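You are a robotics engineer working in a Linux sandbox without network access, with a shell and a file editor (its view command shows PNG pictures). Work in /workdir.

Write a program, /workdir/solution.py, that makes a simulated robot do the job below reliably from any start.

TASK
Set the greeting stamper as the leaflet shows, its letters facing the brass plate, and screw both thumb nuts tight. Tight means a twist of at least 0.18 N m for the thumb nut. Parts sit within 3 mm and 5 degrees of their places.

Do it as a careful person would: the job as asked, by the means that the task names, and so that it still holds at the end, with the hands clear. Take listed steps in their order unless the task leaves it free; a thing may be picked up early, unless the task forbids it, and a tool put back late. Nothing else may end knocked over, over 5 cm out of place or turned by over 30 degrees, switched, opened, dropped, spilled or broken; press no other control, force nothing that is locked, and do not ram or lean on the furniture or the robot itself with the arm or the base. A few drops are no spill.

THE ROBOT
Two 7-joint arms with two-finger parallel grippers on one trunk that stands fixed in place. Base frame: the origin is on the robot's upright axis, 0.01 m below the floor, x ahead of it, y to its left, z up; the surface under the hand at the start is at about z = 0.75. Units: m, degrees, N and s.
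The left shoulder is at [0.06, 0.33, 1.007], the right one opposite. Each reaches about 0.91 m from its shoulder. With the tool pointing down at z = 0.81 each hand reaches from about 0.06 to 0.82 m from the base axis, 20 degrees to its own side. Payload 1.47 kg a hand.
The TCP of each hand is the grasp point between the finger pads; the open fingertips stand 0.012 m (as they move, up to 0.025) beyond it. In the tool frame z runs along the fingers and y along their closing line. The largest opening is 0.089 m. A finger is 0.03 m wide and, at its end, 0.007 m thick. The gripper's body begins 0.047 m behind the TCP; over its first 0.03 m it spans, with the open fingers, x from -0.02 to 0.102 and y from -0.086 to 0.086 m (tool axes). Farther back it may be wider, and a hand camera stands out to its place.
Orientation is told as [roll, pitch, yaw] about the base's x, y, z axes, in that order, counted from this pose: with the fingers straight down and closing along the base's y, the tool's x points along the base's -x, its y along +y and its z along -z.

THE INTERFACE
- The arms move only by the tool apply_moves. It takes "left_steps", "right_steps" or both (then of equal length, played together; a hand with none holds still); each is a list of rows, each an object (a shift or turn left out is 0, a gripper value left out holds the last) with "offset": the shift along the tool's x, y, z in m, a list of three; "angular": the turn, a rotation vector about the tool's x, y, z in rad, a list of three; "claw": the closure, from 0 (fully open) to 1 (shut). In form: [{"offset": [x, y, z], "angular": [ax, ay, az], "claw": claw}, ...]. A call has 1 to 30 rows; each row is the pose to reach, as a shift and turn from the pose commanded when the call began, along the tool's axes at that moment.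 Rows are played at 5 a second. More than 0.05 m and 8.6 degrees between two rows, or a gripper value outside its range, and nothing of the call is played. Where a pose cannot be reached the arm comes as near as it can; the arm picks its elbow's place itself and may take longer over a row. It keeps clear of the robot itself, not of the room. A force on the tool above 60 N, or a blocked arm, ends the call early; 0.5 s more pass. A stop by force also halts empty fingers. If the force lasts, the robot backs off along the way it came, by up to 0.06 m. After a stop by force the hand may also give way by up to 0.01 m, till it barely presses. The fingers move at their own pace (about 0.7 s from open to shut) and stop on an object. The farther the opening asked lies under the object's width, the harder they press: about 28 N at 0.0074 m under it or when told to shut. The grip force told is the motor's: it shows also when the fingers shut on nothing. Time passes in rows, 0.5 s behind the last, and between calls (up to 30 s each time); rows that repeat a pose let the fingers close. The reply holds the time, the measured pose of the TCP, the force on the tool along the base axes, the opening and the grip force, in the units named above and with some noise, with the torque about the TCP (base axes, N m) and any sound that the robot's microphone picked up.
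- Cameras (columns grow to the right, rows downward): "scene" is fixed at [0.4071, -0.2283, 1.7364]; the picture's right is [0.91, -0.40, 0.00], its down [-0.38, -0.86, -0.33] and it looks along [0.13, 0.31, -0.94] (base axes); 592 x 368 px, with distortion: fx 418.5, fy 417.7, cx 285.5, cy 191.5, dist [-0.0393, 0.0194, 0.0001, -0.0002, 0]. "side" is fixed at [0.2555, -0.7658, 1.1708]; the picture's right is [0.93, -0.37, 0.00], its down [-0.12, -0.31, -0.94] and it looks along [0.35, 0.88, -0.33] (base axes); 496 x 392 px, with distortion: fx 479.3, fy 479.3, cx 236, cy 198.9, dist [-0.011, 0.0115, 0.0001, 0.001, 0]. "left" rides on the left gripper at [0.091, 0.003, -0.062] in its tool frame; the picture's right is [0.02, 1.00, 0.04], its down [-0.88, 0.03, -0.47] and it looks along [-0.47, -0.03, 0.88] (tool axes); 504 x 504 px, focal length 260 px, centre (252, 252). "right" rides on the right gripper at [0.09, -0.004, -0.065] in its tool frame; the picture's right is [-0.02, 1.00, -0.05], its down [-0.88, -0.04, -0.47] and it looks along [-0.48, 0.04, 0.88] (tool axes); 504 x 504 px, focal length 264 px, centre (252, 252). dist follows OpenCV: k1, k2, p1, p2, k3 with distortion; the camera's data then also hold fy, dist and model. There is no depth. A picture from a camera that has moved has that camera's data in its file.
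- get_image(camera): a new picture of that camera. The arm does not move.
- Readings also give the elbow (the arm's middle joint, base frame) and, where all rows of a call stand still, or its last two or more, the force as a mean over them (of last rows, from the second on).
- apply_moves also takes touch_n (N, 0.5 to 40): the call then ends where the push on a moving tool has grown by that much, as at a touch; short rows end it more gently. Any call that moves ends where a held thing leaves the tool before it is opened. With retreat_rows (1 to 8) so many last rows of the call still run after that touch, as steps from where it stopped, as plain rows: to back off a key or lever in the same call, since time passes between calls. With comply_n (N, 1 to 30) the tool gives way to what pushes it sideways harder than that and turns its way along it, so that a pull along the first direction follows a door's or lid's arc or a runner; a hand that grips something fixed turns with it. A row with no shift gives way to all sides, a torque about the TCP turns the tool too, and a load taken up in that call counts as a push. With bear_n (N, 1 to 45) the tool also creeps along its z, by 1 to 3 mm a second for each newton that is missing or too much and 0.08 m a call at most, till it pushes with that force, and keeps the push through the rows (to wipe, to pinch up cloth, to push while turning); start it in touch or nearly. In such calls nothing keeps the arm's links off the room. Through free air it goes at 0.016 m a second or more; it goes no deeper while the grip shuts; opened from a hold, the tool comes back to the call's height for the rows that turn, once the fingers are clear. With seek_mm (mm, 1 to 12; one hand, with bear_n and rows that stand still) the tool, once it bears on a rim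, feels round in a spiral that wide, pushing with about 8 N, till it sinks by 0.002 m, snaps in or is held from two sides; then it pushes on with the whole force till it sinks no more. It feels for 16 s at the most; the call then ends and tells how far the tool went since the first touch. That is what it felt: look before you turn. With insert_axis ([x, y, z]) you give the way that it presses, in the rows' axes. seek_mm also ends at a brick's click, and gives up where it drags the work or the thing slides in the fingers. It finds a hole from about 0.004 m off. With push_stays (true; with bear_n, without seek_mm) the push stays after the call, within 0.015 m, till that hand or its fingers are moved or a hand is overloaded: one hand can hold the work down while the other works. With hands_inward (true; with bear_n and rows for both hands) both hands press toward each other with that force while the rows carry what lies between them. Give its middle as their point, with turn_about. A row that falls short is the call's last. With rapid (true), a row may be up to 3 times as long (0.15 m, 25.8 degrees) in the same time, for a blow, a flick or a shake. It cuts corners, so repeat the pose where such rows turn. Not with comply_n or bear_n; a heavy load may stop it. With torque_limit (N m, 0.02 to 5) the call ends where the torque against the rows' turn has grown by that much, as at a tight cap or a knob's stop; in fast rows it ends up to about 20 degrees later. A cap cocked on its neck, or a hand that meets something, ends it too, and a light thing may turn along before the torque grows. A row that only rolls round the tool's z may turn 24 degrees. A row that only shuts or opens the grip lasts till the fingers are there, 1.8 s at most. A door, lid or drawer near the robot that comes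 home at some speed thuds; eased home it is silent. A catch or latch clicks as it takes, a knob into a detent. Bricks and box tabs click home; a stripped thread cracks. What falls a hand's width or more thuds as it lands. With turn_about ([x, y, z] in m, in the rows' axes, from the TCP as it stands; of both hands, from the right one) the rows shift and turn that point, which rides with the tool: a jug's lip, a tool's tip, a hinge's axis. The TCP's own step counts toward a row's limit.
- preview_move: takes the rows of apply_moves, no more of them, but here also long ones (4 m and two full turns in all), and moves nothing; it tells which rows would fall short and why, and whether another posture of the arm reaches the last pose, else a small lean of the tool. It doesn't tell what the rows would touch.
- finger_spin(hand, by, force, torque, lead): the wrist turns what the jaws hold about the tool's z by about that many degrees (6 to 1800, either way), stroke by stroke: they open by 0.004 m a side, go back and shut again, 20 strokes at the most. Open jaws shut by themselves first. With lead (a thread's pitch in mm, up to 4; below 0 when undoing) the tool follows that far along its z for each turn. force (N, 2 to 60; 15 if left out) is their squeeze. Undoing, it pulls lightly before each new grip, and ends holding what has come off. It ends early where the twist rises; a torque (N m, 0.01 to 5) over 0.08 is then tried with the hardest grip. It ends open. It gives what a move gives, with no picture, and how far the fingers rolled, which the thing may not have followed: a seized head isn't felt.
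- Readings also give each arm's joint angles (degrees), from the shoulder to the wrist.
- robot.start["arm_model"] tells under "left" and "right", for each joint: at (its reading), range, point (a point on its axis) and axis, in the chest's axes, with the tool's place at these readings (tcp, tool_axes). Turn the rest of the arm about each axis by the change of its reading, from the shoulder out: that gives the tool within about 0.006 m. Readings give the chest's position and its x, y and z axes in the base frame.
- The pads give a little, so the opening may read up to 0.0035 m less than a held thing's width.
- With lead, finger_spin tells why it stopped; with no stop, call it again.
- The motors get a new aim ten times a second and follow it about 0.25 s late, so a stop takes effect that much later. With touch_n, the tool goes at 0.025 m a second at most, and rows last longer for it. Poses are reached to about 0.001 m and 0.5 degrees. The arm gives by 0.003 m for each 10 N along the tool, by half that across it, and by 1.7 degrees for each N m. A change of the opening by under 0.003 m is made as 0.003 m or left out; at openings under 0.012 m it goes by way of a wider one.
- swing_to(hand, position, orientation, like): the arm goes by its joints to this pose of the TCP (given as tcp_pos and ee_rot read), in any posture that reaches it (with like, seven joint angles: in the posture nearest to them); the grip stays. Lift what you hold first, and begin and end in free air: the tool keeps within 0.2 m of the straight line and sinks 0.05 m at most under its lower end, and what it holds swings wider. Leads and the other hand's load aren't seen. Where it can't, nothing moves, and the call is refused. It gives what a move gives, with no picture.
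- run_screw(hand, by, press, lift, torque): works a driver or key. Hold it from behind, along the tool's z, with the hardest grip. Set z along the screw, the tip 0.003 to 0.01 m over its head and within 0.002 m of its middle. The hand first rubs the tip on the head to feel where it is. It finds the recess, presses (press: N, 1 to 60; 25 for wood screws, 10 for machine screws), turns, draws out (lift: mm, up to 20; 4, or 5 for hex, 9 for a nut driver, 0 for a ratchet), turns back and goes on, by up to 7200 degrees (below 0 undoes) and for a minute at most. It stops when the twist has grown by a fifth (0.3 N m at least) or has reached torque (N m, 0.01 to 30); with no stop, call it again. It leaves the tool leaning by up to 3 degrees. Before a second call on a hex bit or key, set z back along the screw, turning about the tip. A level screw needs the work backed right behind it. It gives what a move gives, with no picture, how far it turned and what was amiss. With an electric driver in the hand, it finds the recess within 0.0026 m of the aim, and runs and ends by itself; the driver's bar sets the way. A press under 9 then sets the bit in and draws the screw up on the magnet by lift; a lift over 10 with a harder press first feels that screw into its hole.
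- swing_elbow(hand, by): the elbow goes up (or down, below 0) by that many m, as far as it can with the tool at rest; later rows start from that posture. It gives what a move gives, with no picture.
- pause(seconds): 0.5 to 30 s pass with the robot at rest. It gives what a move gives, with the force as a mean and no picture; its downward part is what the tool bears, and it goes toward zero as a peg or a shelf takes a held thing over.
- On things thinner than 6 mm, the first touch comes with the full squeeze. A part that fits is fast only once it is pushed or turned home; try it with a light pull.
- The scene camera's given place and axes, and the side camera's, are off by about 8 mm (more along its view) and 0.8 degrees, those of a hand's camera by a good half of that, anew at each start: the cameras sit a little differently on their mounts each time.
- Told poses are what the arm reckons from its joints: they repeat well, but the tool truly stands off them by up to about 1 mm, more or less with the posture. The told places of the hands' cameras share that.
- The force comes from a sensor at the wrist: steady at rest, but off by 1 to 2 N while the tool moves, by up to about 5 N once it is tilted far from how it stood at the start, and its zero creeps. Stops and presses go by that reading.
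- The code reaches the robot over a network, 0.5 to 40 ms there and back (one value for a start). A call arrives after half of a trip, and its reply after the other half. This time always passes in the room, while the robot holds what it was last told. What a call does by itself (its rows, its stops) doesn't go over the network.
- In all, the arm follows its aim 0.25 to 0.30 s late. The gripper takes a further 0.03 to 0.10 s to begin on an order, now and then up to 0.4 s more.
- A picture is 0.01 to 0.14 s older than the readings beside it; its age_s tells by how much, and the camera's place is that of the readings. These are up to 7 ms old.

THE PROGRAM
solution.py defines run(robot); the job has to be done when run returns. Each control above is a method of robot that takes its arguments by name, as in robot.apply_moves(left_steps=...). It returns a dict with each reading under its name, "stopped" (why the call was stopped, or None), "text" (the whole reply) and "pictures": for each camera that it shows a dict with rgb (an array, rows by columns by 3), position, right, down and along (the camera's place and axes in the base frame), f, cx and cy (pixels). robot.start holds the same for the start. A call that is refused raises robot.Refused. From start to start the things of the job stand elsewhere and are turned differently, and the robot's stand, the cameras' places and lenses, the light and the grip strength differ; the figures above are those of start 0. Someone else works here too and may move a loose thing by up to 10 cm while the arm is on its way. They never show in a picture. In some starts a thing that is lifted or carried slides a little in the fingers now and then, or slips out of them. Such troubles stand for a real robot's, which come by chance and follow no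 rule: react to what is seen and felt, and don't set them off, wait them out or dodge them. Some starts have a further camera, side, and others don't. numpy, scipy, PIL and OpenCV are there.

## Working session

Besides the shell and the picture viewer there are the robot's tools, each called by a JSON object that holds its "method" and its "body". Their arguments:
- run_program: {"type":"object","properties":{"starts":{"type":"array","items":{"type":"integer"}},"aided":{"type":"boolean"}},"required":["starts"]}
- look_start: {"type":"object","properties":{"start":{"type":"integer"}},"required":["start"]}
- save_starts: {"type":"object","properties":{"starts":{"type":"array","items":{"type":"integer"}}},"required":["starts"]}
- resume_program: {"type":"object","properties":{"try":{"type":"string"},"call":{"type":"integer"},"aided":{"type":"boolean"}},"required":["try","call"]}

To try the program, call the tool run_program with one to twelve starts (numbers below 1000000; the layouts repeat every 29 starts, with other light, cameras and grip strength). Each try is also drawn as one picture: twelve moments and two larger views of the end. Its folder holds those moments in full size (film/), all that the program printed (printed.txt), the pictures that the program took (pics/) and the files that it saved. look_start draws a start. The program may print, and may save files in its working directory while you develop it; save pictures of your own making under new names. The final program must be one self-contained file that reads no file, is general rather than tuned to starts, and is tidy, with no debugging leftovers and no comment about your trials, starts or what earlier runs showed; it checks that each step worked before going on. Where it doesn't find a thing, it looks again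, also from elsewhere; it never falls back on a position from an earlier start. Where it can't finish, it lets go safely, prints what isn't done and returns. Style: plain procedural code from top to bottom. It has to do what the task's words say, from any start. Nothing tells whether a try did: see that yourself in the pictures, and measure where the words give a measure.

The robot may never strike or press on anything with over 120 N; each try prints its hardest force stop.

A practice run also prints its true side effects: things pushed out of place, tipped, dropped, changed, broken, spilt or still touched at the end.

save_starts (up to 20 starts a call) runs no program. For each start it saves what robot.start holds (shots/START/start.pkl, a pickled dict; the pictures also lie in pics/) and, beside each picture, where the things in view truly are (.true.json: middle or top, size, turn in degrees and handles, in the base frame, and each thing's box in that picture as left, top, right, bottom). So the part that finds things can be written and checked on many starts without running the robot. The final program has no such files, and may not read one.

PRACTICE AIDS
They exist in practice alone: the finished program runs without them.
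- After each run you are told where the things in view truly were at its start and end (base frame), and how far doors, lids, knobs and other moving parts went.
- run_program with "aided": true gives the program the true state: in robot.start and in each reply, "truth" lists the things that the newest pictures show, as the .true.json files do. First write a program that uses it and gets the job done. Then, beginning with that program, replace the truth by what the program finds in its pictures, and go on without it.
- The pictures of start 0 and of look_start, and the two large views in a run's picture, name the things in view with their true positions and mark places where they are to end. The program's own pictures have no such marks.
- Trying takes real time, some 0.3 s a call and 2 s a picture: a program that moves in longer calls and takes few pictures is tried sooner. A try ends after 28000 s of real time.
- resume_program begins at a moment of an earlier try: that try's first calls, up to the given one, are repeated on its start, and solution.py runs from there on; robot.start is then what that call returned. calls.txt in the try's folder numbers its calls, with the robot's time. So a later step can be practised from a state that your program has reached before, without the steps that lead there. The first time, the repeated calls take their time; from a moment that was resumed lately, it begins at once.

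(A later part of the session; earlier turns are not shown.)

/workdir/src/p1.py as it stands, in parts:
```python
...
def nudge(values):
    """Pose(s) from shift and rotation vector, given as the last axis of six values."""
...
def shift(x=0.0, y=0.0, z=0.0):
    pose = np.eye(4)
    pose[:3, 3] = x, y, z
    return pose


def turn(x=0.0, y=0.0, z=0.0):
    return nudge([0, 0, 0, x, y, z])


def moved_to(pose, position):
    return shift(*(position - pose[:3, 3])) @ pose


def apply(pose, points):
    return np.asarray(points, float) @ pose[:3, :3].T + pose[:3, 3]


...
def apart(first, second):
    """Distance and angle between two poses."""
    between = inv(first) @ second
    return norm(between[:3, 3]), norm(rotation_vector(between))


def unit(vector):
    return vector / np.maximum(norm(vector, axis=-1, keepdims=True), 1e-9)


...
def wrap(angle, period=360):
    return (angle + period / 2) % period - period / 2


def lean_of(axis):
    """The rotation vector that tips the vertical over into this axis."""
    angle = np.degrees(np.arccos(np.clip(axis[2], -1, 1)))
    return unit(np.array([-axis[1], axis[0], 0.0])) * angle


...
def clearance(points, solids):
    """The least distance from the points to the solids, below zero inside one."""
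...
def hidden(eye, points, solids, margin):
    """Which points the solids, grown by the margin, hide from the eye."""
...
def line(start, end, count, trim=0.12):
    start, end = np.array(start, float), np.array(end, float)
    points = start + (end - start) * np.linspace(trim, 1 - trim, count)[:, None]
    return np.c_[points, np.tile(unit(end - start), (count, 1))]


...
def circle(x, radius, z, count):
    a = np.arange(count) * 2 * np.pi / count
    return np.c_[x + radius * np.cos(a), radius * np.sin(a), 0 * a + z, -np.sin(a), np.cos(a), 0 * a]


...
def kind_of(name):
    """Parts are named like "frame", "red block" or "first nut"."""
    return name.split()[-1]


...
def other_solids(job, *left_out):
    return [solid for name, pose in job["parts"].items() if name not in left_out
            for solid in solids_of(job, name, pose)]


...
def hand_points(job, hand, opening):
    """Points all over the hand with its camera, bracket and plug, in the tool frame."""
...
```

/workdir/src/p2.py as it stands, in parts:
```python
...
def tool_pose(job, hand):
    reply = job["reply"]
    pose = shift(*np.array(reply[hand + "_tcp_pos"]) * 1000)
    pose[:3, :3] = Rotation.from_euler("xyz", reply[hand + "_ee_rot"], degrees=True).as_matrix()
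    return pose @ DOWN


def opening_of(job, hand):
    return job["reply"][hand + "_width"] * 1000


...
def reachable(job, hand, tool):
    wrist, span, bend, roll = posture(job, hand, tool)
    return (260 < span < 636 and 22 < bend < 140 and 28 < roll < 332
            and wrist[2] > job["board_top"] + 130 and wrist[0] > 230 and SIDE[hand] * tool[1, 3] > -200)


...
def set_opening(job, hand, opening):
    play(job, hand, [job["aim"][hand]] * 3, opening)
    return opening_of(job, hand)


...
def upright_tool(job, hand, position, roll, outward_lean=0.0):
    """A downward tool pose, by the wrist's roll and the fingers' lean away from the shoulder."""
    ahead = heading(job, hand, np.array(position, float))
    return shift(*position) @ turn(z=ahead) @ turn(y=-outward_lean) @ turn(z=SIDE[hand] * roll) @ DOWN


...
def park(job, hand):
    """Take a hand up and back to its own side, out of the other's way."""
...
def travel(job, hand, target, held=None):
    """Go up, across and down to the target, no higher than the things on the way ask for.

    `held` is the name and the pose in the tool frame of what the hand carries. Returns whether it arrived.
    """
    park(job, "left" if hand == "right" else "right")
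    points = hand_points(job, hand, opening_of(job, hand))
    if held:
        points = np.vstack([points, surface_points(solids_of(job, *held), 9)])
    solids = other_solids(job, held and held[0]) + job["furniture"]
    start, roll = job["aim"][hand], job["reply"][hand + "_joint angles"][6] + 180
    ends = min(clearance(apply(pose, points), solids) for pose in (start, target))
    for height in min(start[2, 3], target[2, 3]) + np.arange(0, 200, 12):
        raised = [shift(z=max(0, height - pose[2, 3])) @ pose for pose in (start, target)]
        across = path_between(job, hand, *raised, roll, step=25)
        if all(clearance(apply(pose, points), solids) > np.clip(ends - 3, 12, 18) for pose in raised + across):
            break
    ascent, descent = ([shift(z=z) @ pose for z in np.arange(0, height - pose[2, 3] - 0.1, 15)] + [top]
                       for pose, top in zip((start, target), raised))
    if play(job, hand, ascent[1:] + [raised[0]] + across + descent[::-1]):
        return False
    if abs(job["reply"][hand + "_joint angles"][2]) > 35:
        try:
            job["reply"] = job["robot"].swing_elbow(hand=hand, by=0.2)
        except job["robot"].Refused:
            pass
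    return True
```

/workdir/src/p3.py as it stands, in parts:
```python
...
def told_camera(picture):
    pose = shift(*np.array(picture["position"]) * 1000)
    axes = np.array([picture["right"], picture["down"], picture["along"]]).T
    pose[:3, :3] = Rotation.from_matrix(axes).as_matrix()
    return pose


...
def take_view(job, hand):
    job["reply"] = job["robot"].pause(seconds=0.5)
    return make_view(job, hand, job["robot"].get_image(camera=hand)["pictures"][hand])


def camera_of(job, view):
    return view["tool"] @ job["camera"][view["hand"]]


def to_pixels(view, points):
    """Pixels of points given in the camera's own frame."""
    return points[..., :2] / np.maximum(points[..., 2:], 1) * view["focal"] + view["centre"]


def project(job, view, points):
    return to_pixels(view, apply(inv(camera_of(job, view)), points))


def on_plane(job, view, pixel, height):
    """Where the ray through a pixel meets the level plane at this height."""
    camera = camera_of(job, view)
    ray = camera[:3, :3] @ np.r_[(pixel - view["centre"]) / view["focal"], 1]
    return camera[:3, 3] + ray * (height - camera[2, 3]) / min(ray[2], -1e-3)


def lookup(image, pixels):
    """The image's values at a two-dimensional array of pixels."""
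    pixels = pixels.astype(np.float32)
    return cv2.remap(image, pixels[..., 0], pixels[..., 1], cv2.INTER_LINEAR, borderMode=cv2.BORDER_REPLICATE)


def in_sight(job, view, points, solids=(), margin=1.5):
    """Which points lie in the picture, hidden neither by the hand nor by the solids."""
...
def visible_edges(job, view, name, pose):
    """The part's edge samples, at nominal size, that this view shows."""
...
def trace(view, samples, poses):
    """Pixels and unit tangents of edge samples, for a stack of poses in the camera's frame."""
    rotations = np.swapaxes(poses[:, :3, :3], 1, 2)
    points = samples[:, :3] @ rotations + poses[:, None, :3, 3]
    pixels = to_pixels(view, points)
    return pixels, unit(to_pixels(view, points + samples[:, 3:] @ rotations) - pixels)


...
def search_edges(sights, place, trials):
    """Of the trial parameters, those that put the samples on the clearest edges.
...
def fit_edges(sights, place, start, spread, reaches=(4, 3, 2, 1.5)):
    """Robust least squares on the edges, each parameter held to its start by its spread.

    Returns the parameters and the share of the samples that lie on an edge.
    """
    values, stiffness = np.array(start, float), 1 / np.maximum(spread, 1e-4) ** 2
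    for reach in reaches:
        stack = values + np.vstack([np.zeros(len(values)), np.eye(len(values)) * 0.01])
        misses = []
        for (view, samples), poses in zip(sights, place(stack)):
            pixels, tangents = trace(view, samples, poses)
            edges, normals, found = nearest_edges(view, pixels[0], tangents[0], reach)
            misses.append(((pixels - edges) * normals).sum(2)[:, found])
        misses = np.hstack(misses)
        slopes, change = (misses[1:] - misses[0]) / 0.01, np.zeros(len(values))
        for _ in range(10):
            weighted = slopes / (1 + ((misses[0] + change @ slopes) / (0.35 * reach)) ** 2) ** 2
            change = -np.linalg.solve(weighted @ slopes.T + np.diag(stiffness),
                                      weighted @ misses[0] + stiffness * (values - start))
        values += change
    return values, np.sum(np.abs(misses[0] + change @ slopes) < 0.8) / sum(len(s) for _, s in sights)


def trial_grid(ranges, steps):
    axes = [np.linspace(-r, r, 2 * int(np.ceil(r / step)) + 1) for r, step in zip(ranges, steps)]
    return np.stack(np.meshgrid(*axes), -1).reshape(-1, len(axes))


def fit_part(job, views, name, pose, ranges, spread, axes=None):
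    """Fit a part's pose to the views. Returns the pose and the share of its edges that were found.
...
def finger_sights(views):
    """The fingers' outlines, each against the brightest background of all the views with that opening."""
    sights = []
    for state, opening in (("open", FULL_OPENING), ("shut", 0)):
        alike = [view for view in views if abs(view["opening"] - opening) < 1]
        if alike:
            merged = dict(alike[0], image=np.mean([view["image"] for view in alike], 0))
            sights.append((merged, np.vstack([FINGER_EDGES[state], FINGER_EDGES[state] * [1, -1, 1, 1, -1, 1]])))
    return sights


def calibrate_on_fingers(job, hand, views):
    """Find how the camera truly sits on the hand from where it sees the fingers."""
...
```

```bash
cd /workdir; python3 - <<'E'
import re
s=open('src/p3.py').read()
s=s.replace("each parameter held to its start by its spread","each parameter held to zero by its spread").replace("stiffness * (values - start))","stiffness * values)")
s=s.replace('''"""The fingers' outlines, each against the brightest background of all the views with that opening."""''','''"""The fingers' outlines, each in the mean of all the views with that opening."""''')
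open('src/p3.py','w').write(s)
s=open('src/p2.py').read()
s=s.replace('''    ends = min(clearance(apply(pose, points), solids) for pose in (start, target))
''','''    ends = min(clearance(apply(pose, points), solids) for pose in (start, target))
    if norm((target - start)[:2, 3]) > 40:
        # Loose parts may have been moved unseen, so a long way leads over the tallest of them.
        solids.append(box((0, 1200), (-900, 900), (0, job["board_top"] + 56)))
''')
open('src/p2.py','w').write(s)
E
cat > src/p4.py <<'E'
# ---------------------------------------------------------------- finding things

# Hue range, least saturation and least brightness, in a picture balanced so that the board is grey 100.
PAINTS = {"red": (-22, 9, 0.42, 35), "orange": (11, 29, 0.56, 70), "green": (85, 165, 0.2, 20),
          "blue": (200, 243, 0.3, 25), "purple": (248, 305, 0.25, 25)}
BLOCKS = [colour + " block" for colour in PAINTS]
NUTS = ["first nut", "second nut"]
PLAN_STEP = 2.0
PLAN = np.stack(np.meshgrid(np.arange(240, 1000, PLAN_STEP), np.arange(-680, 680, PLAN_STEP)), -1)


def hue_saturation_value(image, grey):
    hue, saturation, value = cv2.split(cv2.cvtColor((image * 100 / grey).astype(np.float32), cv2.COLOR_RGB2HSV))
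    return (hue + 40) % 360 - 40, saturation, value


def paint_mask(image, grey, colour):
    hue, saturation, value = hue_saturation_value(image, grey)
    low, high, least_saturation, least_value = PAINTS[colour]
    return ((hue > low) & (hue < high) & (saturation > least_saturation) & (value > least_value)).astype(np.uint8)


def resample(job, view, points):
    """The colours that a view shows at a grid of points, and where it shows them."""
    coarse = points[::3, ::3]
    seen = in_sight(job, view, coarse.reshape(-1, 3), margin=3).reshape(coarse.shape[:2]).astype(np.uint8)
    seen = cv2.resize(seen, points.shape[1::-1], interpolation=cv2.INTER_NEAREST) > 0
    return lookup(view["image"], project(job, view, points)), seen


def plan_view(job, view, height):
    """The view redrawn as seen from straight above, for things this high above the board."""
    return resample(job, view, np.dstack([PLAN, np.full(PLAN.shape[:2], job["board_top"] + height)]))


def grey_of(job, view):
    """The colour that the grey board has in this view."""
    if "grey" not in view:
        colours, seen = plan_view(job, view, 0)
        if "board" in job:
            seen &= board_margin(job, PLAN) > 12
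        colours = colours[seen]
        if len(colours) > 1500:
            warmth = colours[:, 0] / (colours[:, 2] + 1)
            colours = colours[warmth <= np.percentile(warmth, 85 if "board" in job else 25)]
            job["grey"][view["hand"]] = np.median(colours, 0)
        view["grey"] = job["grey"][view["hand"]]
    return view["grey"]


def board_margin(job, places):
    """How far places lie inside the board's edge; below zero outside it."""
    pose, half = job["board"]
    return (half - np.abs((places[..., :2] - pose[:2, 3]) @ pose[:2, :2])).min(-1)


def before_leaflet(job, places):
    if "leaflet" not in job:
        return board_margin(job, places) > 0
    sheet = job["leaflet"]
    return (places[..., :2] - sheet[:2, 3]) @ sheet[:2, 1] < 0


def find_board(job, views):
    """The grey board, as a pose with x along it and y towards the leaflet, and its half sizes."""
    votes = np.zeros(PLAN.shape[:2])
    for view in views:
        colours, seen = plan_view(job, view, 0)
        _, saturation, value = hue_saturation_value(cv2.blur(colours, (3, 3)), grey_of(job, view))
        votes += seen * np.where((saturation < 0.15) & (value > 50) & (value < 150), 1, -1)
    mask = cv2.morphologyEx((votes > 0).astype(np.uint8), cv2.MORPH_OPEN, np.ones((9, 9)))
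    outlines = cv2.findContours(mask, cv2.RETR_EXTERNAL, cv2.CHAIN_APPROX_NONE)[0]
    if not outlines:
        return False
    middle, size, angle = cv2.minAreaRect(max(outlines, key=cv2.contourArea))
    yaw = wrap(angle + 90 * (size[0] > size[1]), 180) - 90
    half = np.array([max(size), min(size)]) * PLAN_STEP / 2
    if not (300 < half[0] < 460 and 115 < half[1] < 185):
        return False
    job["board"] = shift(*PLAN[0, 0] + np.array(middle) * PLAN_STEP) @ turn(z=yaw), half
    for view in views:
        del view["grey"]
    return True


def find_leaflet(job, views):
    """The sheet that leans back behind the board: origin at the middle of its foot, y up the page."""
    def sheet(stack):
        return job["board"][0] @ shift(0, job["board"][1][1] + 25, job["board_top"] - 4) @ nudge(stack) @ turn(55)

    rim = np.vstack([line((-210, 0, 0), (210, 0, 0), 20, 0.03), line((210, 0, 0), (210, 315, 0), 16, 0.03),
                     line((-210, 315, 0), (-210, 0, 0), 16, 0.03)])
    inward = np.cross(UP, rim[:, 3:])
    values, contrast = np.zeros(6), 0
    for ranges, step, band in (((48, 120, 10), 6, 7), ((8, 8, 2), 1.5, 3)):
        trials = values + trial_grid((ranges[1], ranges[0], 0, 0, 0, ranges[2]), [step] * 5 + [step / 4])
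        poses, scores, count = sheet(trials), np.zeros(len(trials)), 1
        for view in views:
            seen = in_sight(job, view, apply(sheet(values), rim[:, :3]), margin=8)
            if seen.any():
                whiteness = cv2.blur((view["image"] / grey_of(job, view)).min(2), (3, 3))
                in_camera = inv(camera_of(job, view)) @ poses
                inner, outer = (lookup(whiteness, trace(view, np.c_[rim[:, :3] + inward * side, inward][seen],
                                                        in_camera)[0]) for side in (band, -band))
                scores += np.clip(inner - outer, -0.8, 0.8).sum(1)
                count += seen.sum()
        values, contrast = trials[np.argmax(scores)], scores.max() / count
    if contrast > 0.2:
        job["leaflet"] = sheet(values)
    return contrast > 0.2


def update_furniture(job):
    top = job["board_top"]
    job["furniture"] = [box((200, 1300), (-900, 900), (0, top - 6))]
    if "board" in job:
        pose, half = job["board"]
        job["furniture"].append((pose @ shift(z=top - 50), np.r_[half + 5, 50], False))
    if "leaflet" in job:
        job["furniture"].append((job["leaflet"] @ shift(0, 158, -36), np.array([215, 163, 40]), False))


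def template_matches(feature, seen, draw, size, yaws, count):
    """The best places of a drawn shape in a plan view, as (score, place, yaw)."""
    grid = np.stack(np.meshgrid(*[np.arange(-size, size + 0.1, PLAN_STEP)] * 2), -1)
    feature = np.where(seen, feature, 0).astype(np.float32)
    scores = []
    for yaw in yaws:
        inside, around = draw(*np.abs(grid @ turn(z=yaw)[:2, :2]).transpose(2, 0, 1))
        around &= ~inside
        kernel = (inside / inside.sum() - around / around.sum()).astype(np.float32)
        unseen = cv2.filter2D((~seen).astype(np.float32), -1, np.abs(kernel))
        scores.append(cv2.filter2D(feature, -1, kernel) - 0.5 * unseen)
    best, best_yaw, matches = np.max(scores, 0), np.argmax(scores, 0), []
    for _ in range(count):
        cell = np.unravel_index(np.argmax(best), best.shape)
        matches.append((best[cell], PLAN[cell], yaws[best_yaw[cell]]))
        best[norm(PLAN - PLAN[cell], axis=2) < 25] = -1
    return matches


def paint_blobs(job, view, colour):
    """The convex outlines of the patches of a block's paint."""
    mask = paint_mask(view["image"], grey_of(job, view), colour)
    mask = cv2.morphologyEx(cv2.medianBlur(mask, 3), cv2.MORPH_CLOSE, np.ones((5, 5)))
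    hulls = [cv2.convexHull(outline) for outline in cv2.findContours(mask, cv2.RETR_EXTERNAL, cv2.CHAIN_APPROX_SIMPLE)[0]]
    return [hull[:, 0].astype(np.float32) for hull in hulls if cv2.contourArea(hull) > 30]


def blob_middle(hull):
    moments = cv2.moments(hull)
    return np.array([moments["m10"], moments["m01"]]) / moments["m00"]


def block_sightings(job, view, name):
    """Patches of the block's paint that have a block's size, as (score, place of the head, outline)."""
    sightings, camera = [], camera_of(job, view)
    for hull in paint_blobs(job, view, name.split()[0]):
        place = on_plane(job, view, blob_middle(hull), job["board_top"] + 18)
        ray = apply(inv(camera), place)
        area = cv2.contourArea(hull) * (ray[2] / view["focal"]) ** 2 * unit(ray)[2] / job["scale"] ** 2
        roundness = 4 * np.pi * cv2.contourArea(hull) / cv2.arcLength(hull, True) ** 2
        if 150 < area < 1500 and roundness > 0.55 and before_leaflet(job, place) and place[0] > PLAN[0, 0, 0]:
            sightings.append((roundness - 0.4 * abs(np.log(area / 720)), place, hull))
    return sightings


def sightings_of(job, view, name):
    """Where this view seems to show the part, as (score, rough pose)."""
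    kind, scale, top = kind_of(name), job["scale"], job["board_top"]
    if kind == "block":
        return [(score, shift(*place[:2], top)) for score, place, _ in block_sightings(job, view, name)]
    colours, seen = plan_view(job, view, 11)
    hue, saturation, _ = hue_saturation_value(colours, grey_of(job, view))
    seen &= before_leaflet(job, PLAN)
    if kind == "nut":
        brass = np.clip(1.6 - np.abs(hue - 41) / 9, 0, 1) * np.clip((saturation - 0.35) / 0.35, 0, 1.2)
        matches = template_matches(brass, seen, lambda x, y: (np.hypot(x, y) < 13 * scale, np.hypot(x, y) < 21),
                                   22, [0], 4)
    else:
        wood = np.clip((saturation - 0.1) / 0.2, 0, 1) * (np.abs(hue - 22) < 25)
        half_width = 23 if kind == "frame" else 14

        def draw(x, y):
            x, y = x / scale, y / scale
            return ((x < 94) & (y < half_width) & ((kind == "cover") | (x > 58) | (y > 9)),
                    (x < 104) & (y < half_width + 10))

        matches = template_matches(wood, seen, draw, 116, np.arange(0, 180, 5), 2)
    return [(score, shift(*place, top) @ turn(z=yaw)) for score, place, yaw in matches if score > 0.12]


def likely_poses(job, views, name):
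    """Rough poses of a part from several views, the best supported first, leaving out other parts' places."""
    sightings = sorted((found for view in views for found in sightings_of(job, view, name)), key=lambda s: -s[0])
    rivals = {"nut": NUTS + ["orange block"], "cover": ["frame"]}.get(kind_of(name), [])
    taken = [job["parts"][other][:2, 3] for other in rivals if other != name and other in job["parts"]]
    groups = []
    for score, pose in sightings:
        near = [group for group in groups if apart(group[1], pose)[0] < 25]
        if near:
            near[0][0] += 0.3 * score ** 2
        elif all(norm(pose[:2, 3] - place) > (45 if name == "cover" else 18) for place in taken):
            groups.append([score, pose])
    return [pose for _, pose in sorted(groups, key=lambda group: -group[0])]


def survey(job, hand):
    """Look over one side of the table from high up, with the fingers open and shut."""
    views = []
    for x, y, roll, lean, opening in ((500, 260, 40, -8, FULL_OPENING), (640, 300, 35, 8, 0),
                                      (640, 90, 32, 20, FULL_OPENING), (500, 60, 32, -5, FULL_OPENING)):
        if abs(opening_of(job, hand) - opening) > 1:
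            set_opening(job, hand, opening)
        if travel(job, hand, upright_tool(job, hand, (x, y * SIDE[hand], job["board_top"] + 250), roll, lean)):
            views.append(take_view(job, hand))
    return views


def viewpoints(job, point, height, hands=SIDE):
    """A hand, and its free poses at this height over a point, by wrist roll. It leans if the point is far."""
    solids = other_solids(job) + job["furniture"]
    hands = sorted(hands, key=lambda hand: norm(point - job["shoulder"][hand]))
    for hand, (extra, lean) in itertools.product(hands, itertools.product((0, 30, 60), (0, 10, 20, 30, 40))):
        points = hand_points(job, hand, FULL_OPENING)
        poses = {roll: upright_tool(job, hand, point, roll, lean) @ shift(z=-height - extra)
                 for roll in range(40, 321, 20)}
        poses = {roll: pose for roll, pose in poses.items()
                 if reachable(job, hand, pose) and clearance(apply(pose, points), solids) > 14}
        if len(poses) > 7:
            return hand, poses
    return hands[0], {}


def look_from(job, hand, pose):
    """Go there and take a view with open fingers. Returns a list of that view, empty if the way was blocked."""
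    if not travel(job, hand, pose):
        return []
    if opening_of(job, hand) < FULL_OPENING - 1:
        set_opening(job, hand, FULL_OPENING)
    return [take_view(job, hand)]


def views_around(job, point, height):
    """Yield the growing list of close views of a point, from up to three sides."""
    hand, poses = viewpoints(job, point, height)
    rolls = (60, 180, 300) if job["reply"][hand + "_joint angles"][6] < 0 else (300, 180, 60)
    views = []
    for wanted in rolls if poses else ():
        views += look_from(job, hand, poses[min(poses, key=lambda roll: abs(roll - wanted))])
        if views:
            yield views


def views_across(job, pose, height, hands=SIDE):
    """Views of both long sides of the frame."""
    hand, poses = viewpoints(job, pose[:3, 3], height, hands)
    sides = [max(poses, key=lambda roll: side * poses[roll][:3, 0] @ pose[:3, 1]) for side in (-1, 1) if poses]
    now = job["reply"][hand + "_joint angles"][6] + 180
    return [view for roll in sorted(sides, key=lambda r: abs(r - now)) for view in look_from(job, hand, poses[roll])]


def head_from_outlines(job, outlines, place):
    """The pose of the box that fits the head's outlines, given as (view, hull). Its sides are not told apart."""
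    corners = np.array(list(itertools.product((-1, 1), repeat=3))) * HEAD_HALF * job["scale"]
    ways = circle(0, 1, 0, 32)[:, :2].T
    extents = [(hull @ ways).max(0) + 0.3 for _, hull in outlines]
    cameras = [inv(camera_of(job, view)) for view, _ in outlines]

    def misses(values, start):
        pose = shift(*place) @ nudge(values) @ start
        return np.concatenate([(to_pixels(view, apply(camera @ pose, corners)) @ ways).max(0) - extent
                               for (view, _), camera, extent in zip(outlines, cameras, extents)])

    starts = [turn(z=yaw) @ face for face in (turn(), turn(x=90), turn(y=90)) for yaw in (0, 45, 90, 135)]
    fits = [least_squares(misses, np.zeros(6), args=(start,), loss="soft_l1", x_scale=[3, 3, 3, 10, 10, 10], max_nfev=25)
            for start in starts]
    best = np.argmin([fit.cost for fit in fits])
    return shift(*place) @ nudge(fits[best].x) @ starts[best]


def lettering_misfit(job, views, name, pose):
    """How badly the block's letters, plain faces and bare shank agree with the views if it has this pose."""
    u, v = trial_grid((1, 1), (0.2, 0.2)).T
    one = np.ones(len(u))
    patches = [("letter", (0, 0, 1), np.c_[6.5 * u, 9 * v, BLOCK_TOP * one])]
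    for side in (-1, 1):
        patches += [("plain" if side > 0 else "letter", (0, side, 0), np.c_[4.5 * u, side * 14 * one, 22.5 + 4.5 * v]),
                    ("plain", (side, 0, 0), np.c_[side * 11 * one, 9 * u, 22.5 + 4.5 * v]),
                    ("bare", (0, side, 0), np.c_[6 * u, side * 11.1 * one, 8 + 4 * v]),
                    ("bare", (side, 0, 0), np.c_[side * 9.1 * one, 8 * u, 8 + 4 * v])]
    patches.append(("rubber", (0, 0, -1), np.c_[6 * u, 8 * v, 0 * one]))
    misfit = 0.0
    for view, (look, normal, points) in itertools.product(views, patches):
        eye = apply(inv(pose), camera_of(job, view)[:3, 3]) / job["scale"]
        places = apply(pose, points * job["scale"])
        seen = ~hidden(eye, points, SHAPES["block"]["solids"], -0.2) & in_sight(job, view, places, other_solids(job, name))
        weight = (unit(eye - points.mean(0)) @ normal - 0.12) * seen.mean()
        if weight > 0.02:
            colours, grey = lookup(view["image"], project(job, view, places[seen])[None]), grey_of(job, view)
            painted = paint_mask(colours, grey, name.split()[0])
            white = np.mean((hue_saturation_value(colours, grey)[1] < 0.3) & (painted == 0))
            lettered = min(white / 0.15, 1)
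            misfit += weight * {"letter": 1 - lettered, "plain": lettered, "rubber": lettered,
                                "bare": painted.mean() + white / 2}[look]
    return misfit


def fit_block(job, views, name, place):
    """The block's full pose from views of several sides, or None if they leave it in doubt."""
    outlines = []
    for view in views:
        near = [found for found in block_sightings(job, view, name) if norm(found[1][:2] - place[:2]) < 45]
        if near:
            outlines.append((view, max(near, key=lambda found: found[0])[2]))
    if len(outlines) < 2:
        return None
    head = head_from_outlines(job, outlines, place)
    views = [view for view, _ in outlines]
    poses = [head @ flip @ shift(z=-HEAD_MIDDLE * job["scale"]) for flip in (turn(), turn(x=180), turn(y=180), turn(z=180))]
    misfits = np.array([lettering_misfit(job, views, name, pose) for pose in poses])
    best, second = np.argsort(misfits)[:2]
    pose, quality = fit_part(job, views, name, poses[best], [0] * 6, (1, 1, 1, 3, 3, 3), shift(*head[:3, 3]))
    if quality < 0.45 or misfits[second] - misfits[best] < 0.1:
        return None
    flat = resting_flat(job, name, pose)
    return flat if apart(flat, pose)[1] < 5 else pose


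def middle_of(job, name, pose):
    """The middle of the piece of a part that is gripped."""
    height = {"block": HEAD_MIDDLE, "nut": 8.5, "cover": 45, "frame": 9}[kind_of(name)]
    return apply(pose, (0, 0, height * job["scale"]))


def resting_flat(job, name, pose):
    """The pose turned about its middle until its most nearly upright axis is upright."""
    axis = pose[:3, np.argmax(np.abs(pose[2, :3]))]
    middle = middle_of(job, name, pose)
    return shift(*middle) @ turn(*-lean_of(axis * np.sign(axis[2]))) @ shift(*-middle) @ pose


def examine(job, name, rough):
    """Look closely at where a part seems to be. If it is there, note its exact pose and return True."""
    kind = kind_of(name)
    job["parts"][name] = rough
    for views in views_around(job, middle_of(job, name, rough), {"frame": 110, "cover": 60}.get(kind, 55)):
        if kind == "block":
            sightings = block_sightings(job, views[-1], name)
            if len(views) == 1 and not any(norm(place[:2] - rough[:2, 3]) < 50 for _, place, _ in sightings):
                break
            pose = fit_block(job, views, name, middle_of(job, name, rough))
        else:
            fits = [fit_part(job, views, name, moved_to(rough, [*rough[:2, 3], floor]),
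                             (10, 10, 0, 0, 0, 0 if kind == "nut" else 4), (9, 9, 1, 0, 0, 0 if kind == "nut" else 4))
                    for floor in floors_at(job, rough[:3, 3])]
            pose, quality = max(fits, key=lambda fit: fit[1])
            if quality < 0.3:
                break
            if quality < 0.55 or len(views) < 2:
                continue
        if pose is not None:
            job["parts"][name] = pose
            return True
    del job["parts"][name]
    return False


def floors_at(job, place):
    """The heights at which a thing may stand there: on the board, on the table, or near the edge either."""
    margin = board_margin(job, place)
    return [job["board_top"]] * int(margin > -15) + [job["board_top"] - 6 * job["scale"]] * int(margin < 10)


def note_loose_parts(job, views):
    """Bring the rough places of all parts that are not yet fitted up to date."""
    for name in BLOCKS + ["cover"] + NUTS:
        if name not in job["fitted"]:
            poses = likely_poses(job, views, name)[:1]
            if poses and (name not in job["parts"] or apart(poses[0], job["parts"][name])[0] > 30):
                job["parts"][name] = poses[0]


def locate(job, name):
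    """Find a loose part exactly: where it was last seen, or else anywhere on the table."""
    if name in job["parts"] and examine(job, name, job["parts"][name]):
        return True
    for _ in range(2):
        views = survey(job, "left") + survey(job, "right")
        note_loose_parts(job, views)
        if any(examine(job, name, rough) for rough in likely_poses(job, views, name)[:4]):
            return True
    return False


def plate_score(job, views, pose):
    """How much more the middle of the frame's -y side looks like brass than its ends do."""
    x, z = np.meshgrid(np.arange(-80, 81.0, 2), np.arange(5, 12.0))
    points = apply(pose, np.dstack([x, 0 * x - 23.5, z]) * job["scale"])
    view = max(views, key=lambda v: -unit(camera_of(job, v)[:3, 3] - pose[:3, 3]) @ pose[:3, 1])
    seen = in_sight(job, view, points.reshape(-1, 3), other_solids(job, "frame")).reshape(x.shape)
    colours = lookup(view["image"], project(job, view, points)) / grey_of(job, view)
    yellowness = (colours[..., 1] - colours[..., 2]) / (colours[..., 1] + 0.05)
    middle, ends = yellowness[seen & (np.abs(x) < 24)], yellowness[seen & (np.abs(x) > 38)]
    return np.median(middle) - np.median(ends) if min(len(middle), len(ends)) > 20 else 0.0


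def calibrate_on_frame(job, hand, views, pose):
    """Fit the frame's pose, the parts' scale and the camera's seat together. Returns the pose, or None."""
    fingers, seat = finger_sights(job["surveys"][hand]), job["camera"][hand]
    sights = [(view, visible_edges(job, view, "frame", pose)) for view in views]
    sights = [(view, samples) for view, samples in sights if len(samples) > 120]

    def place(stack):
        from_tool = inv(nudge(stack[:, :6]) @ seat)
        frame = shift(*pose[:3, 3]) @ nudge(stack[:, 6:12]) @ moved_to(pose, np.zeros(3))
        frame[:, :3, :3] *= job["scale"] * (1 + stack[:, 12, None, None] / 100)
        return [from_tool @ inv(view["tool"]) @ frame for view, _ in sights] + [from_tool] * len(fingers)

    spread = np.array([0.2, 0.2, 0.2, 0.2, 0.6, 0.2, 5, 5, 9, 0.1, 0.1, 3, 5])
    values, quality = fit_edges(sights + fingers, place, np.zeros(13), spread, (3, 3, 2, 2, 1.5))
    if quality < 0.6 or len(sights) < 3:
        return None
    job["camera"][hand] = nudge(values[:6]) @ seat
    job["scale"] *= 1 + values[12] / 100
    return shift(*pose[:3, 3] + values[6:9]) @ turn(z=values[11]) @ moved_to(pose, np.zeros(3))


def size_up_frame(job, views, rough):
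    """Find the frame's height and scale, both still unknown, from distant views. Returns pose, scale, quality."""
    sights = [(view, visible_edges(job, view, "frame", rough)) for view in views]
    sights = [(view, samples) for view, samples in sights if len(samples) > 120]
    if len(sights) < 2:
        return rough, 1.0, 0.0
    cameras = [inv(camera_of(job, view)) @ rough for view, _ in sights]

    def place(stack):
        frame = nudge(stack[:, :6])
        frame[:, :3, :3] *= 1 + stack[:, 6, None, None] / 100
        return [camera @ frame for camera in cameras]

    trials = trial_grid((15, 12, 21, 0, 0, 4, 8), (3, 3, 3, 1, 1, 2, 4))
    values = search_edges([(view, samples[::3]) for view, samples in sights], place, trials)
    values, quality = fit_edges(sights, place, values, np.array([20, 20, 20, 0, 0, 5, 10]), (3, 2, 2, 1.5))
    return rough @ nudge(values[:6]), 1 + values[6] / 100, quality


def read_leaflet(job, view):
    """The blocks' names from left to right as steps 2 to 4 draw them, or None if that is not plain to see."""
    x, y = np.meshgrid(np.arange(-100, 200.0), np.arange(20, 95.0))
    colours, seen = resample(job, view, apply(job["leaflet"], np.dstack([x, y, 0 * x])))
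    if seen.mean() < 0.97:
        return None
    paper = np.percentile(colours.reshape(-1, 3), 75, axis=0)
    found = []
    for colour in PAINTS:
        cover = cv2.blur(paint_mask(colours, paper / 1.9, colour).astype(np.float32), (20, 28))
        peak = cover > 0.9 * cover.max()
        if cover.max() < 0.25:
            return None
        found.append((x[peak].mean(), y[peak].mean(), np.ptp(x[peak]), colour + " block"))
    across, heights, widths, order = zip(*sorted(found))
    return list(order) if min(np.diff(across)) > 12 and np.ptp(heights) < 25 and max(widths) < 20 else None


def leaflet_viewpoints(job):
    """Yield hands and poses that face the leaflet's upper row of pictures."""
    solids = other_solids(job) + job["furniture"]
    for distance, along in ((270, 50), (330, 50), (300, 0)):
        row = apply(job["leaflet"], (along, 255, 0))
        for hand in sorted(SIDE, key=lambda h: norm(row - job["shoulder"][h])):
            tool = upright_tool(job, hand, row, 35, 32)
            camera = tool @ job["camera"][hand]
            tool = shift(*row - camera[:3, 3] - distance * camera[:3, 2]) @ tool
            if reachable(job, hand, tool) and clearance(apply(tool, hand_points(job, hand, FULL_OPENING)), solids) > 30:
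                yield hand, tool


E
sed -i 's/np.arange(20, 95.0))/np.arange(178, 250.0))/' src/p4.py
cat > src/p6.py <<'E'
# ---------------------------------------------------------------- the job

def begin(robot):
    start = robot.start
    job = {"robot": robot, "reply": start, "scale": 1.0, "board_top": 750.0, "parts": {}, "fitted": {},
           "grey": {hand: np.full(3, 115.0) for hand in SIDE}, "surveys": {}, "shoulder": {}}
    job["aim"] = {hand: tool_pose(job, hand) for hand in SIDE}
    job["told_camera"] = {}
    for hand in SIDE:
        picture = robot.get_image(camera=hand)["pictures"][hand]
        job["told_camera"][hand] = inv(job["aim"][hand]) @ told_camera(picture)
        job["shoulder"][hand] = 1000 * (np.array(start["chest position"]) + start["arm_model"][hand]["point"][0])
    job["camera"] = dict(job["told_camera"])
    update_furniture(job)
    return job


def study_table(job):
    """Calibrate the cameras and find the board, the frame, the leaflet and, roughly, the loose parts."""
    for hand in SIDE:
        park(job, hand)
    for hand in SIDE:
        job["surveys"][hand] = survey(job, hand)
        if not calibrate_on_fingers(job, hand, job["surveys"][hand]):
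            return False
    views = job["surveys"]["left"] + job["surveys"]["right"]
    if not find_board(job, views):
        return False
    for rough in likely_poses(job, views, "frame")[:4]:
        pose, scale, quality = size_up_frame(job, views, rough)
        if quality > 0.6:
            job["parts"]["frame"], job["scale"], job["board_top"] = pose, scale, pose[2, 3]
            break
    if "frame" not in job["parts"] or not find_board(job, views) or not find_leaflet(job, views):
        return False
    update_furniture(job)
    note_loose_parts(job, views)
    return True


E
cat > src/x1.py <<'E'
import pickle
def run(robot):
    job=begin(robot)
    for hand in SIDE: park(job,hand)
    for hand in SIDE:
        job['surveys'][hand]=survey(job,hand)
        if len(job['surveys'][hand])<4: print('short',hand)
    for v in job['surveys']['left']+job['surveys']['right']: v['image']=v['image'].astype('f2')
    del job['robot']; job['reply']={k:v for k,v in job['reply'].items() if k!='pictures'}
    pickle.dump(job,open('job.pkl','wb'))
E
cat src/p[1-6].py src/x1.py > solution.py
```

```text
(no output)
```

{"method": "run_program", "body": {"starts": [0,3,7,12,16,22,26,27], "aided": true}}

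```text
start 0: the program ran to its end; ended at 46 s after 35 calls; force stops 0; side effects: none; picture: runs/007_start0/film.png
truly, at the start (base frame, m): stamper frame middle [0.675, 0.197, 0.782], turned -4.0 degrees; red type block middle [0.572, -0.219, 0.772], turned 14.0 degrees; purple type block middle [0.464, 0.249, 0.761], turned -32.0 degrees; green type block middle [0.556, -0.285, 0.772], turned -3.0 degrees; orange type block middle [0.608, 0.257, 0.772], turned 77.0 degrees; blue type block middle [0.512, 0.138, 0.772], turned 0.0 degrees; stamper cover middle [0.717, 0.049, 0.785], turned -23.0 degrees; thumb nut middle [0.752, -0.17, 0.763], turned -96.0 degrees; thumb nut middle [0.754, -0.282, 0.763], turned -148.0 degrees; stamper parts board middle [0.666, 0.023, 0.753], turned -85.0 degrees
truly, at the end (base frame, m): stamper frame middle [0.675, 0.197, 0.782], turned -4.0 degrees; red type block middle [0.572, -0.219, 0.772], turned 14.0 degrees; purple type block middle [0.464, 0.249, 0.761], turned -32.0 degrees; green type block middle [0.556, -0.285, 0.772], turned -3.0 degrees; orange type block middle [0.608, 0.257, 0.772], turned 77.0 degrees; blue type block middle [0.512, 0.138, 0.772], turned 0.0 degrees; stamper cover middle [0.717, 0.049, 0.785], turned -23.0 degrees; thumb nut middle [0.752, -0.17, 0.763], turned -96.0 degrees; thumb nut middle [0.754, -0.282, 0.763], turned -148.0 degrees; stamper parts board middle [0.666, 0.023, 0.753], turned -85.0 degrees; painted t-shirt middle [0.563, 0.607, 0.782], its own corners (two of the hem, then the upper outer ends) [[0.641, 0.62, 0.751], [0.57, 0.603, 0.751], [0.504, 0.699, 0.751], [0.626, 0.536, 0.751]], the middle of its top edge [0.477, 0.62, 0.755],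 20% lying open

start 3: the program ran to its end; ended at 47 s after 35 calls; force stops 0; side effects: none; picture: runs/007_start3/film.png
truly, at the start (base frame, m): stamper frame middle [0.743, 0.117, 0.762], turned 63.0 degrees; red type block middle [0.779, 0.302, 0.752], turned 163.0 degrees; purple type block middle [0.623, 0.107, 0.752], turned -87.0 degrees; green type block middle [0.657, 0.312, 0.752], turned 115.0 degrees; orange type block middle [0.536, -0.215, 0.752], turned -32.0 degrees; blue type block middle [0.564, -0.091, 0.752], turned 24.0 degrees; stamper cover middle [0.765, -0.078, 0.765], turned 69.0 degrees; thumb nut middle [0.729, -0.055, 0.744], turned -104.0 degrees; thumb nut middle [0.649, -0.224, 0.744], turned -103.0 degrees; stamper parts board middle [0.727, 0.031, 0.734], turned -105.0 degrees
truly, at the end (base frame, m): stamper frame middle [0.743, 0.117, 0.762], turned 63.0 degrees; red type block middle [0.779, 0.302, 0.752], turned 163.0 degrees; purple type block middle [0.623, 0.107, 0.752], turned -87.0 degrees; green type block middle [0.657, 0.312, 0.752], turned 115.0 degrees; orange type block middle [0.536, -0.215, 0.752], turned -32.0 degrees; blue type block middle [0.564, -0.091, 0.752], turned 24.0 degrees; stamper cover middle [0.765, -0.078, 0.765], turned 69.0 degrees; thumb nut middle [0.729, -0.055, 0.744], turned -104.0 degrees; thumb nut middle [0.649, -0.224, 0.744], turned -103.0 degrees; stamper parts board middle [0.727, 0.031, 0.734], turned -105.0 degrees

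start 7: the program ran to its end; ended at 50 s after 34 calls; force stops 0; side effects: none; picture: runs/007_start7/film.png
truly, at the start (base frame, m): stamper frame middle [0.673, -0.124, 0.779], turned 87.0 degrees; red type block middle [0.512, -0.239, 0.769], turned -118.0 degrees; purple type block middle [0.582, 0.062, 0.769], turned 144.0 degrees; blue type block middle [0.495, -0.163, 0.764], turned 81.0 degrees; orange type block middle [0.498, -0.317, 0.769], turned 125.0 degrees; green type block middle [0.676, 0.062, 0.769], turned -153.0 degrees; stamper cover middle [0.768, -0.14, 0.783], turned -92.0 degrees; thumb nut middle [0.669, -0.277, 0.76], turned 121.0 degrees; thumb nut middle [0.705, -0.472, 0.76], turned -112.0 degrees; stamper parts board middle [0.67, -0.198, 0.75], turned -100.0 degrees
truly, at the end (base frame, m): stamper frame middle [0.673, -0.124, 0.779], turned 87.0 degrees; red type block middle [0.512, -0.239, 0.769], turned -118.0 degrees; purple type block middle [0.582, 0.062, 0.769], turned 144.0 degrees; blue type block middle [0.495, -0.163, 0.764], turned 81.0 degrees; orange type block middle [0.498, -0.317, 0.769], turned 125.0 degrees; green type block middle [0.676, 0.062, 0.769], turned -153.0 degrees; stamper cover middle [0.768, -0.14, 0.783], turned -92.0 degrees; thumb nut middle [0.669, -0.277, 0.76], turned 121.0 degrees; thumb nut middle [0.705, -0.472, 0.76], turned -112.0 degrees; stamper parts board middle [0.67, -0.198, 0.75], turned -100.0 degrees; painted t-shirt middle [0.73, 0.371, 0.779], its own corners (two of the hem, then the upper outer ends) [[0.809, 0.361, 0.749], [0.736, 0.366, 0.749], [0.7, 0.476, 0.749], [0.77, 0.285, 0.749]], the middle of its top edge [0.652, 0.408, 0.753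], 20% lying open

start 12: the program ran to its end; ended at 46 s after 35 calls; force stops 0; side effects: none; picture: runs/007_start12/film.png
truly, at the start (base frame, m): stamper frame middle [0.664, 0.066, 0.774], turned 71.0 degrees; red type block middle [0.544, -0.186, 0.764], turned 32.0 degrees; purple type block middle [0.506, 0.216, 0.757], turned -109.0 degrees; green type block middle [0.768, 0.205, 0.764], turned -92.0 degrees; blue type block middle [0.51, 0.045, 0.757], turned -76.0 degrees; orange type block middle [0.568, -0.256, 0.764], turned 90.0 degrees; stamper cover middle [0.765, -0.042, 0.777], turned -41.0 degrees; thumb nut middle [0.656, -0.159, 0.755], turned 89.0 degrees; thumb nut middle [0.647, -0.259, 0.755], turned -166.0 degrees; stamper parts board middle [0.692, -0.005, 0.746], turned -90.0 degrees
truly, at the end (base frame, m): stamper frame middle [0.664, 0.066, 0.774], turned 71.0 degrees; red type block middle [0.544, -0.186, 0.764], turned 32.0 degrees; purple type block middle [0.506, 0.216, 0.757], turned -109.0 degrees; green type block middle [0.768, 0.205, 0.764], turned -92.0 degrees; blue type block middle [0.51, 0.045, 0.757], turned -76.0 degrees; orange type block middle [0.568, -0.256, 0.764], turned 90.0 degrees; stamper cover middle [0.765, -0.042, 0.777], turned -41.0 degrees; thumb nut middle [0.656, -0.159, 0.755], turned 89.0 degrees; thumb nut middle [0.647, -0.259, 0.755], turned -166.0 degrees; stamper parts board middle [0.692, -0.005, 0.746], turned -90.0 degrees; painted t-shirt middle [0.645, 0.565, 0.774], its own corners (two of the hem, then the upper outer ends) [[0.724, 0.57, 0.744], [0.652, 0.561, 0.744], [0.596, 0.663, 0.744], [0.701, 0.489, 0.744]], the middle of its top edge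 [0.561, 0.587, 0.748], 20% lying open

start 16: the program ran to its end; ended at 47 s after 35 calls; force stops 0; side effects: none; picture: runs/007_start16/film.png
truly, at the start (base frame, m): stamper frame middle [0.59, 0.154, 0.763], turned 112.0 degrees; red type block middle [0.682, 0.414, 0.753], turned -14.0 degrees; orange type block middle [0.457, 0.053, 0.743], turned 13.0 degrees; green type block middle [0.518, 0.138, 0.753], turned 155.0 degrees; purple type block middle [0.528, -0.186, 0.753], turned 11.0 degrees; blue type block middle [0.572, 0.421, 0.753], turned -41.0 degrees; stamper cover middle [0.684, 0.212, 0.766], turned 93.0 degrees; thumb nut middle [0.755, -0.017, 0.744], turned 52.0 degrees; thumb nut middle [0.628, -0.126, 0.744], turned -10.0 degrees; stamper parts board middle [0.645, 0.158, 0.735], turned -90.0 degrees
truly, at the end (base frame, m): stamper frame middle [0.59, 0.154, 0.763], turned 112.0 degrees; red type block middle [0.682, 0.414, 0.753], turned -14.0 degrees; orange type block middle [0.457, 0.053, 0.743], turned 13.0 degrees; green type block middle [0.518, 0.138, 0.753], turned 155.0 degrees; purple type block middle [0.528, -0.186, 0.753], turned 11.0 degrees; blue type block middle [0.572, 0.421, 0.753], turned -41.0 degrees; stamper cover middle [0.684, 0.212, 0.766], turned 93.0 degrees; thumb nut middle [0.755, -0.017, 0.744], turned 52.0 degrees; thumb nut middle [0.628, -0.126, 0.744], turned -10.0 degrees; stamper parts board middle [0.645, 0.158, 0.735], turned -90.0 degrees; painted t-shirt middle [0.597, 0.729, 0.764], its own corners (two of the hem, then the upper outer ends) [[0.677, 0.734, 0.734], [0.604, 0.725, 0.733], [0.548, 0.827, 0.733], [0.653, 0.652, 0.733]], the middle of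 its top edge [0.514, 0.751, 0.737], 20% lying open

start 22: the program ran to its end; ended at 46 s after 34 calls; force stops 0; side effects: none; picture: runs/007_start22/film.png
truly, at the start (base frame, m): stamper frame middle [0.709, 0.191, 0.782], turned 86.0 degrees; red type block middle [0.365, 0.04, 0.766], turned 150.0 degrees; orange type block middle [0.527, 0.038, 0.772], turned -161.0 degrees; green type block middle [0.616, 0.386, 0.772], turned -179.0 degrees; blue type block middle [0.476, 0.199, 0.765], turned -76.0 degrees; purple type block middle [0.513, 0.351, 0.769], turned -123.0 degrees; stamper cover middle [0.779, 0.083, 0.786], turned 71.0 degrees; thumb nut middle [0.747, -0.096, 0.763], turned 26.0 degrees; thumb nut middle [0.644, -0.144, 0.763], turned 94.0 degrees; stamper parts board middle [0.665, 0.129, 0.753], turned -94.0 degrees; painted t-shirt middle [0.66, 0.701, 0.782], its own corners (two of the hem, then the upper outer ends) [[0.739, 0.7, 0.751], [0.667, 0.697, 0.751], [0.617, 0.803, 0.751], [0.709, 0.621, 0.751]], the middle of its top edge [0.578, 0.729, 0.755], 20% lying open
truly, at the end (base frame, m): stamper frame middle [0.709, 0.191, 0.782], turned 86.0 degrees; red type block middle [0.365, 0.04, 0.766], turned 150.0 degrees; orange type block middle [0.527, 0.038, 0.772], turned -161.0 degrees; green type block middle [0.616, 0.386, 0.772], turned -179.0 degrees; blue type block middle [0.476, 0.199, 0.765], turned -76.0 degrees; purple type block middle [0.513, 0.351, 0.769], turned -123.0 degrees; stamper cover middle [0.779, 0.083, 0.786], turned 71.0 degrees; thumb nut middle [0.747, -0.096, 0.763], turned 26.0 degrees; thumb nut middle [0.644, -0.144, 0.763], turned 94.0 degrees; stamper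 parts board middle [0.665, 0.129, 0.753], turned -94.0 degrees; painted t-shirt middle [0.66, 0.701, 0.782], its own corners (two of the hem, then the upper outer ends) [[0.739, 0.7, 0.751], [0.667, 0.697, 0.751], [0.617, 0.803, 0.751], [0.709, 0.621, 0.751]], the middle of its top edge [0.578, 0.729, 0.755], 20% lying open

start 26: the program ran to its end; ended at 47 s after 35 calls; force stops 0; side effects: none; picture: runs/007_start26/film.png
truly, at the start (base frame, m): stamper frame middle [0.637, 0.137, 0.763], turned -55.0 degrees; red type block middle [0.59, 0.319, 0.754], turned -144.0 degrees; purple type block middle [0.67, -0.218, 0.754], turned -149.0 degrees; green type block middle [0.603, -0.063, 0.754], turned -70.0 degrees; blue type block middle [0.527, 0.087, 0.751], turned 141.0 degrees; orange type block middle [0.528, 0.317, 0.754], turned 96.0 degrees; stamper cover middle [0.767, 0.361, 0.766], turned 94.0 degrees; thumb nut middle [0.762, -0.024, 0.746], turned -89.0 degrees; thumb nut middle [0.84, -0.131, 0.746], turned -47.0 degrees; stamper parts board middle [0.694, 0.112, 0.737], turned -78.0 degrees; painted t-shirt middle [0.533, 0.661, 0.766], its own corners (two of the hem, then the upper outer ends) [[0.609, 0.682, 0.735], [0.54, 0.658, 0.735], [0.464, 0.747, 0.735], [0.602, 0.597, 0.735]], the middle of its top edge [0.446, 0.665, 0.739], 20% lying open
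truly, at the end (base frame, m): stamper frame middle [0.637, 0.137, 0.763], turned -55.0 degrees; red type block middle [0.59, 0.319, 0.754], turned -144.0 degrees; purple type block middle [0.67, -0.218, 0.754], turned -149.0 degrees; green type block middle [0.603, -0.063, 0.754], turned -70.0 degrees; blue type block middle [0.527, 0.087, 0.751], turned 141.0 degrees; orange type block middle [0.528, 0.317, 0.754], turned 96.0 degrees; stamper cover middle [0.767, 0.361, 0.766], turned 94.0 degrees; thumb nut middle [0.762, -0.024, 0.746], turned -89.0 degrees; thumb nut middle [0.84, -0.131, 0.746], turned -47.0 degrees; stamper parts board middle [0.694, 0.112, 0.737], turned -78.0 degrees; painted t-shirt middle [0.533, 0.661, 0.766], its own corners (two of the hem, then the upper outer ends) [[0.609, 0.682, 0.735], [0.54, 0.658, 0.735], [0.464, 0.747, 0.735], [0.602, 0.597, 0.735]], the middle of its top edge [0.446, 0.665, 0.739], 20% lying open

start 27: the program ran to its end; ended at 48 s after 35 calls; force stops 0; side effects: none; picture: runs/007_start27/film.png
truly, at the start (base frame, m): stamper frame middle [0.694, 0.046, 0.777], turned -105.0 degrees; red type block middle [0.432, -0.014, 0.762], turned -28.0 degrees; blue type block middle [0.741, 0.246, 0.768], turned 147.0 degrees; green type block middle [0.697, 0.294, 0.768], turned 135.0 degrees; orange type block middle [0.537, -0.102, 0.762], turned -7.0 degrees; purple type block middle [0.643, 0.076, 0.768], turned -132.0 degrees; stamper cover middle [0.822, 0.053, 0.78], turned -135.0 degrees; thumb nut middle [0.822, -0.147, 0.76], turned -141.0 degrees; thumb nut middle [0.718, -0.264, 0.76], turned 82.0 degrees
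truly, at the end (base frame, m): stamper frame middle [0.694, 0.046, 0.777], turned -105.0 degrees; red type block middle [0.432, -0.014, 0.762], turned -28.0 degrees; blue type block middle [0.741, 0.246, 0.768], turned 147.0 degrees; green type block middle [0.697, 0.294, 0.768], turned 135.0 degrees; orange type block middle [0.537, -0.102, 0.762], turned -7.0 degrees; purple type block middle [0.643, 0.076, 0.768], turned -132.0 degrees; stamper cover middle [0.822, 0.053, 0.78], turned -135.0 degrees; thumb nut middle [0.822, -0.147, 0.76], turned -141.0 degrees; thumb nut middle [0.718, -0.264, 0.76], turned 82.0 degrees; stamper parts board middle [0.736, 0.032, 0.751], turned -103.0 degrees
```

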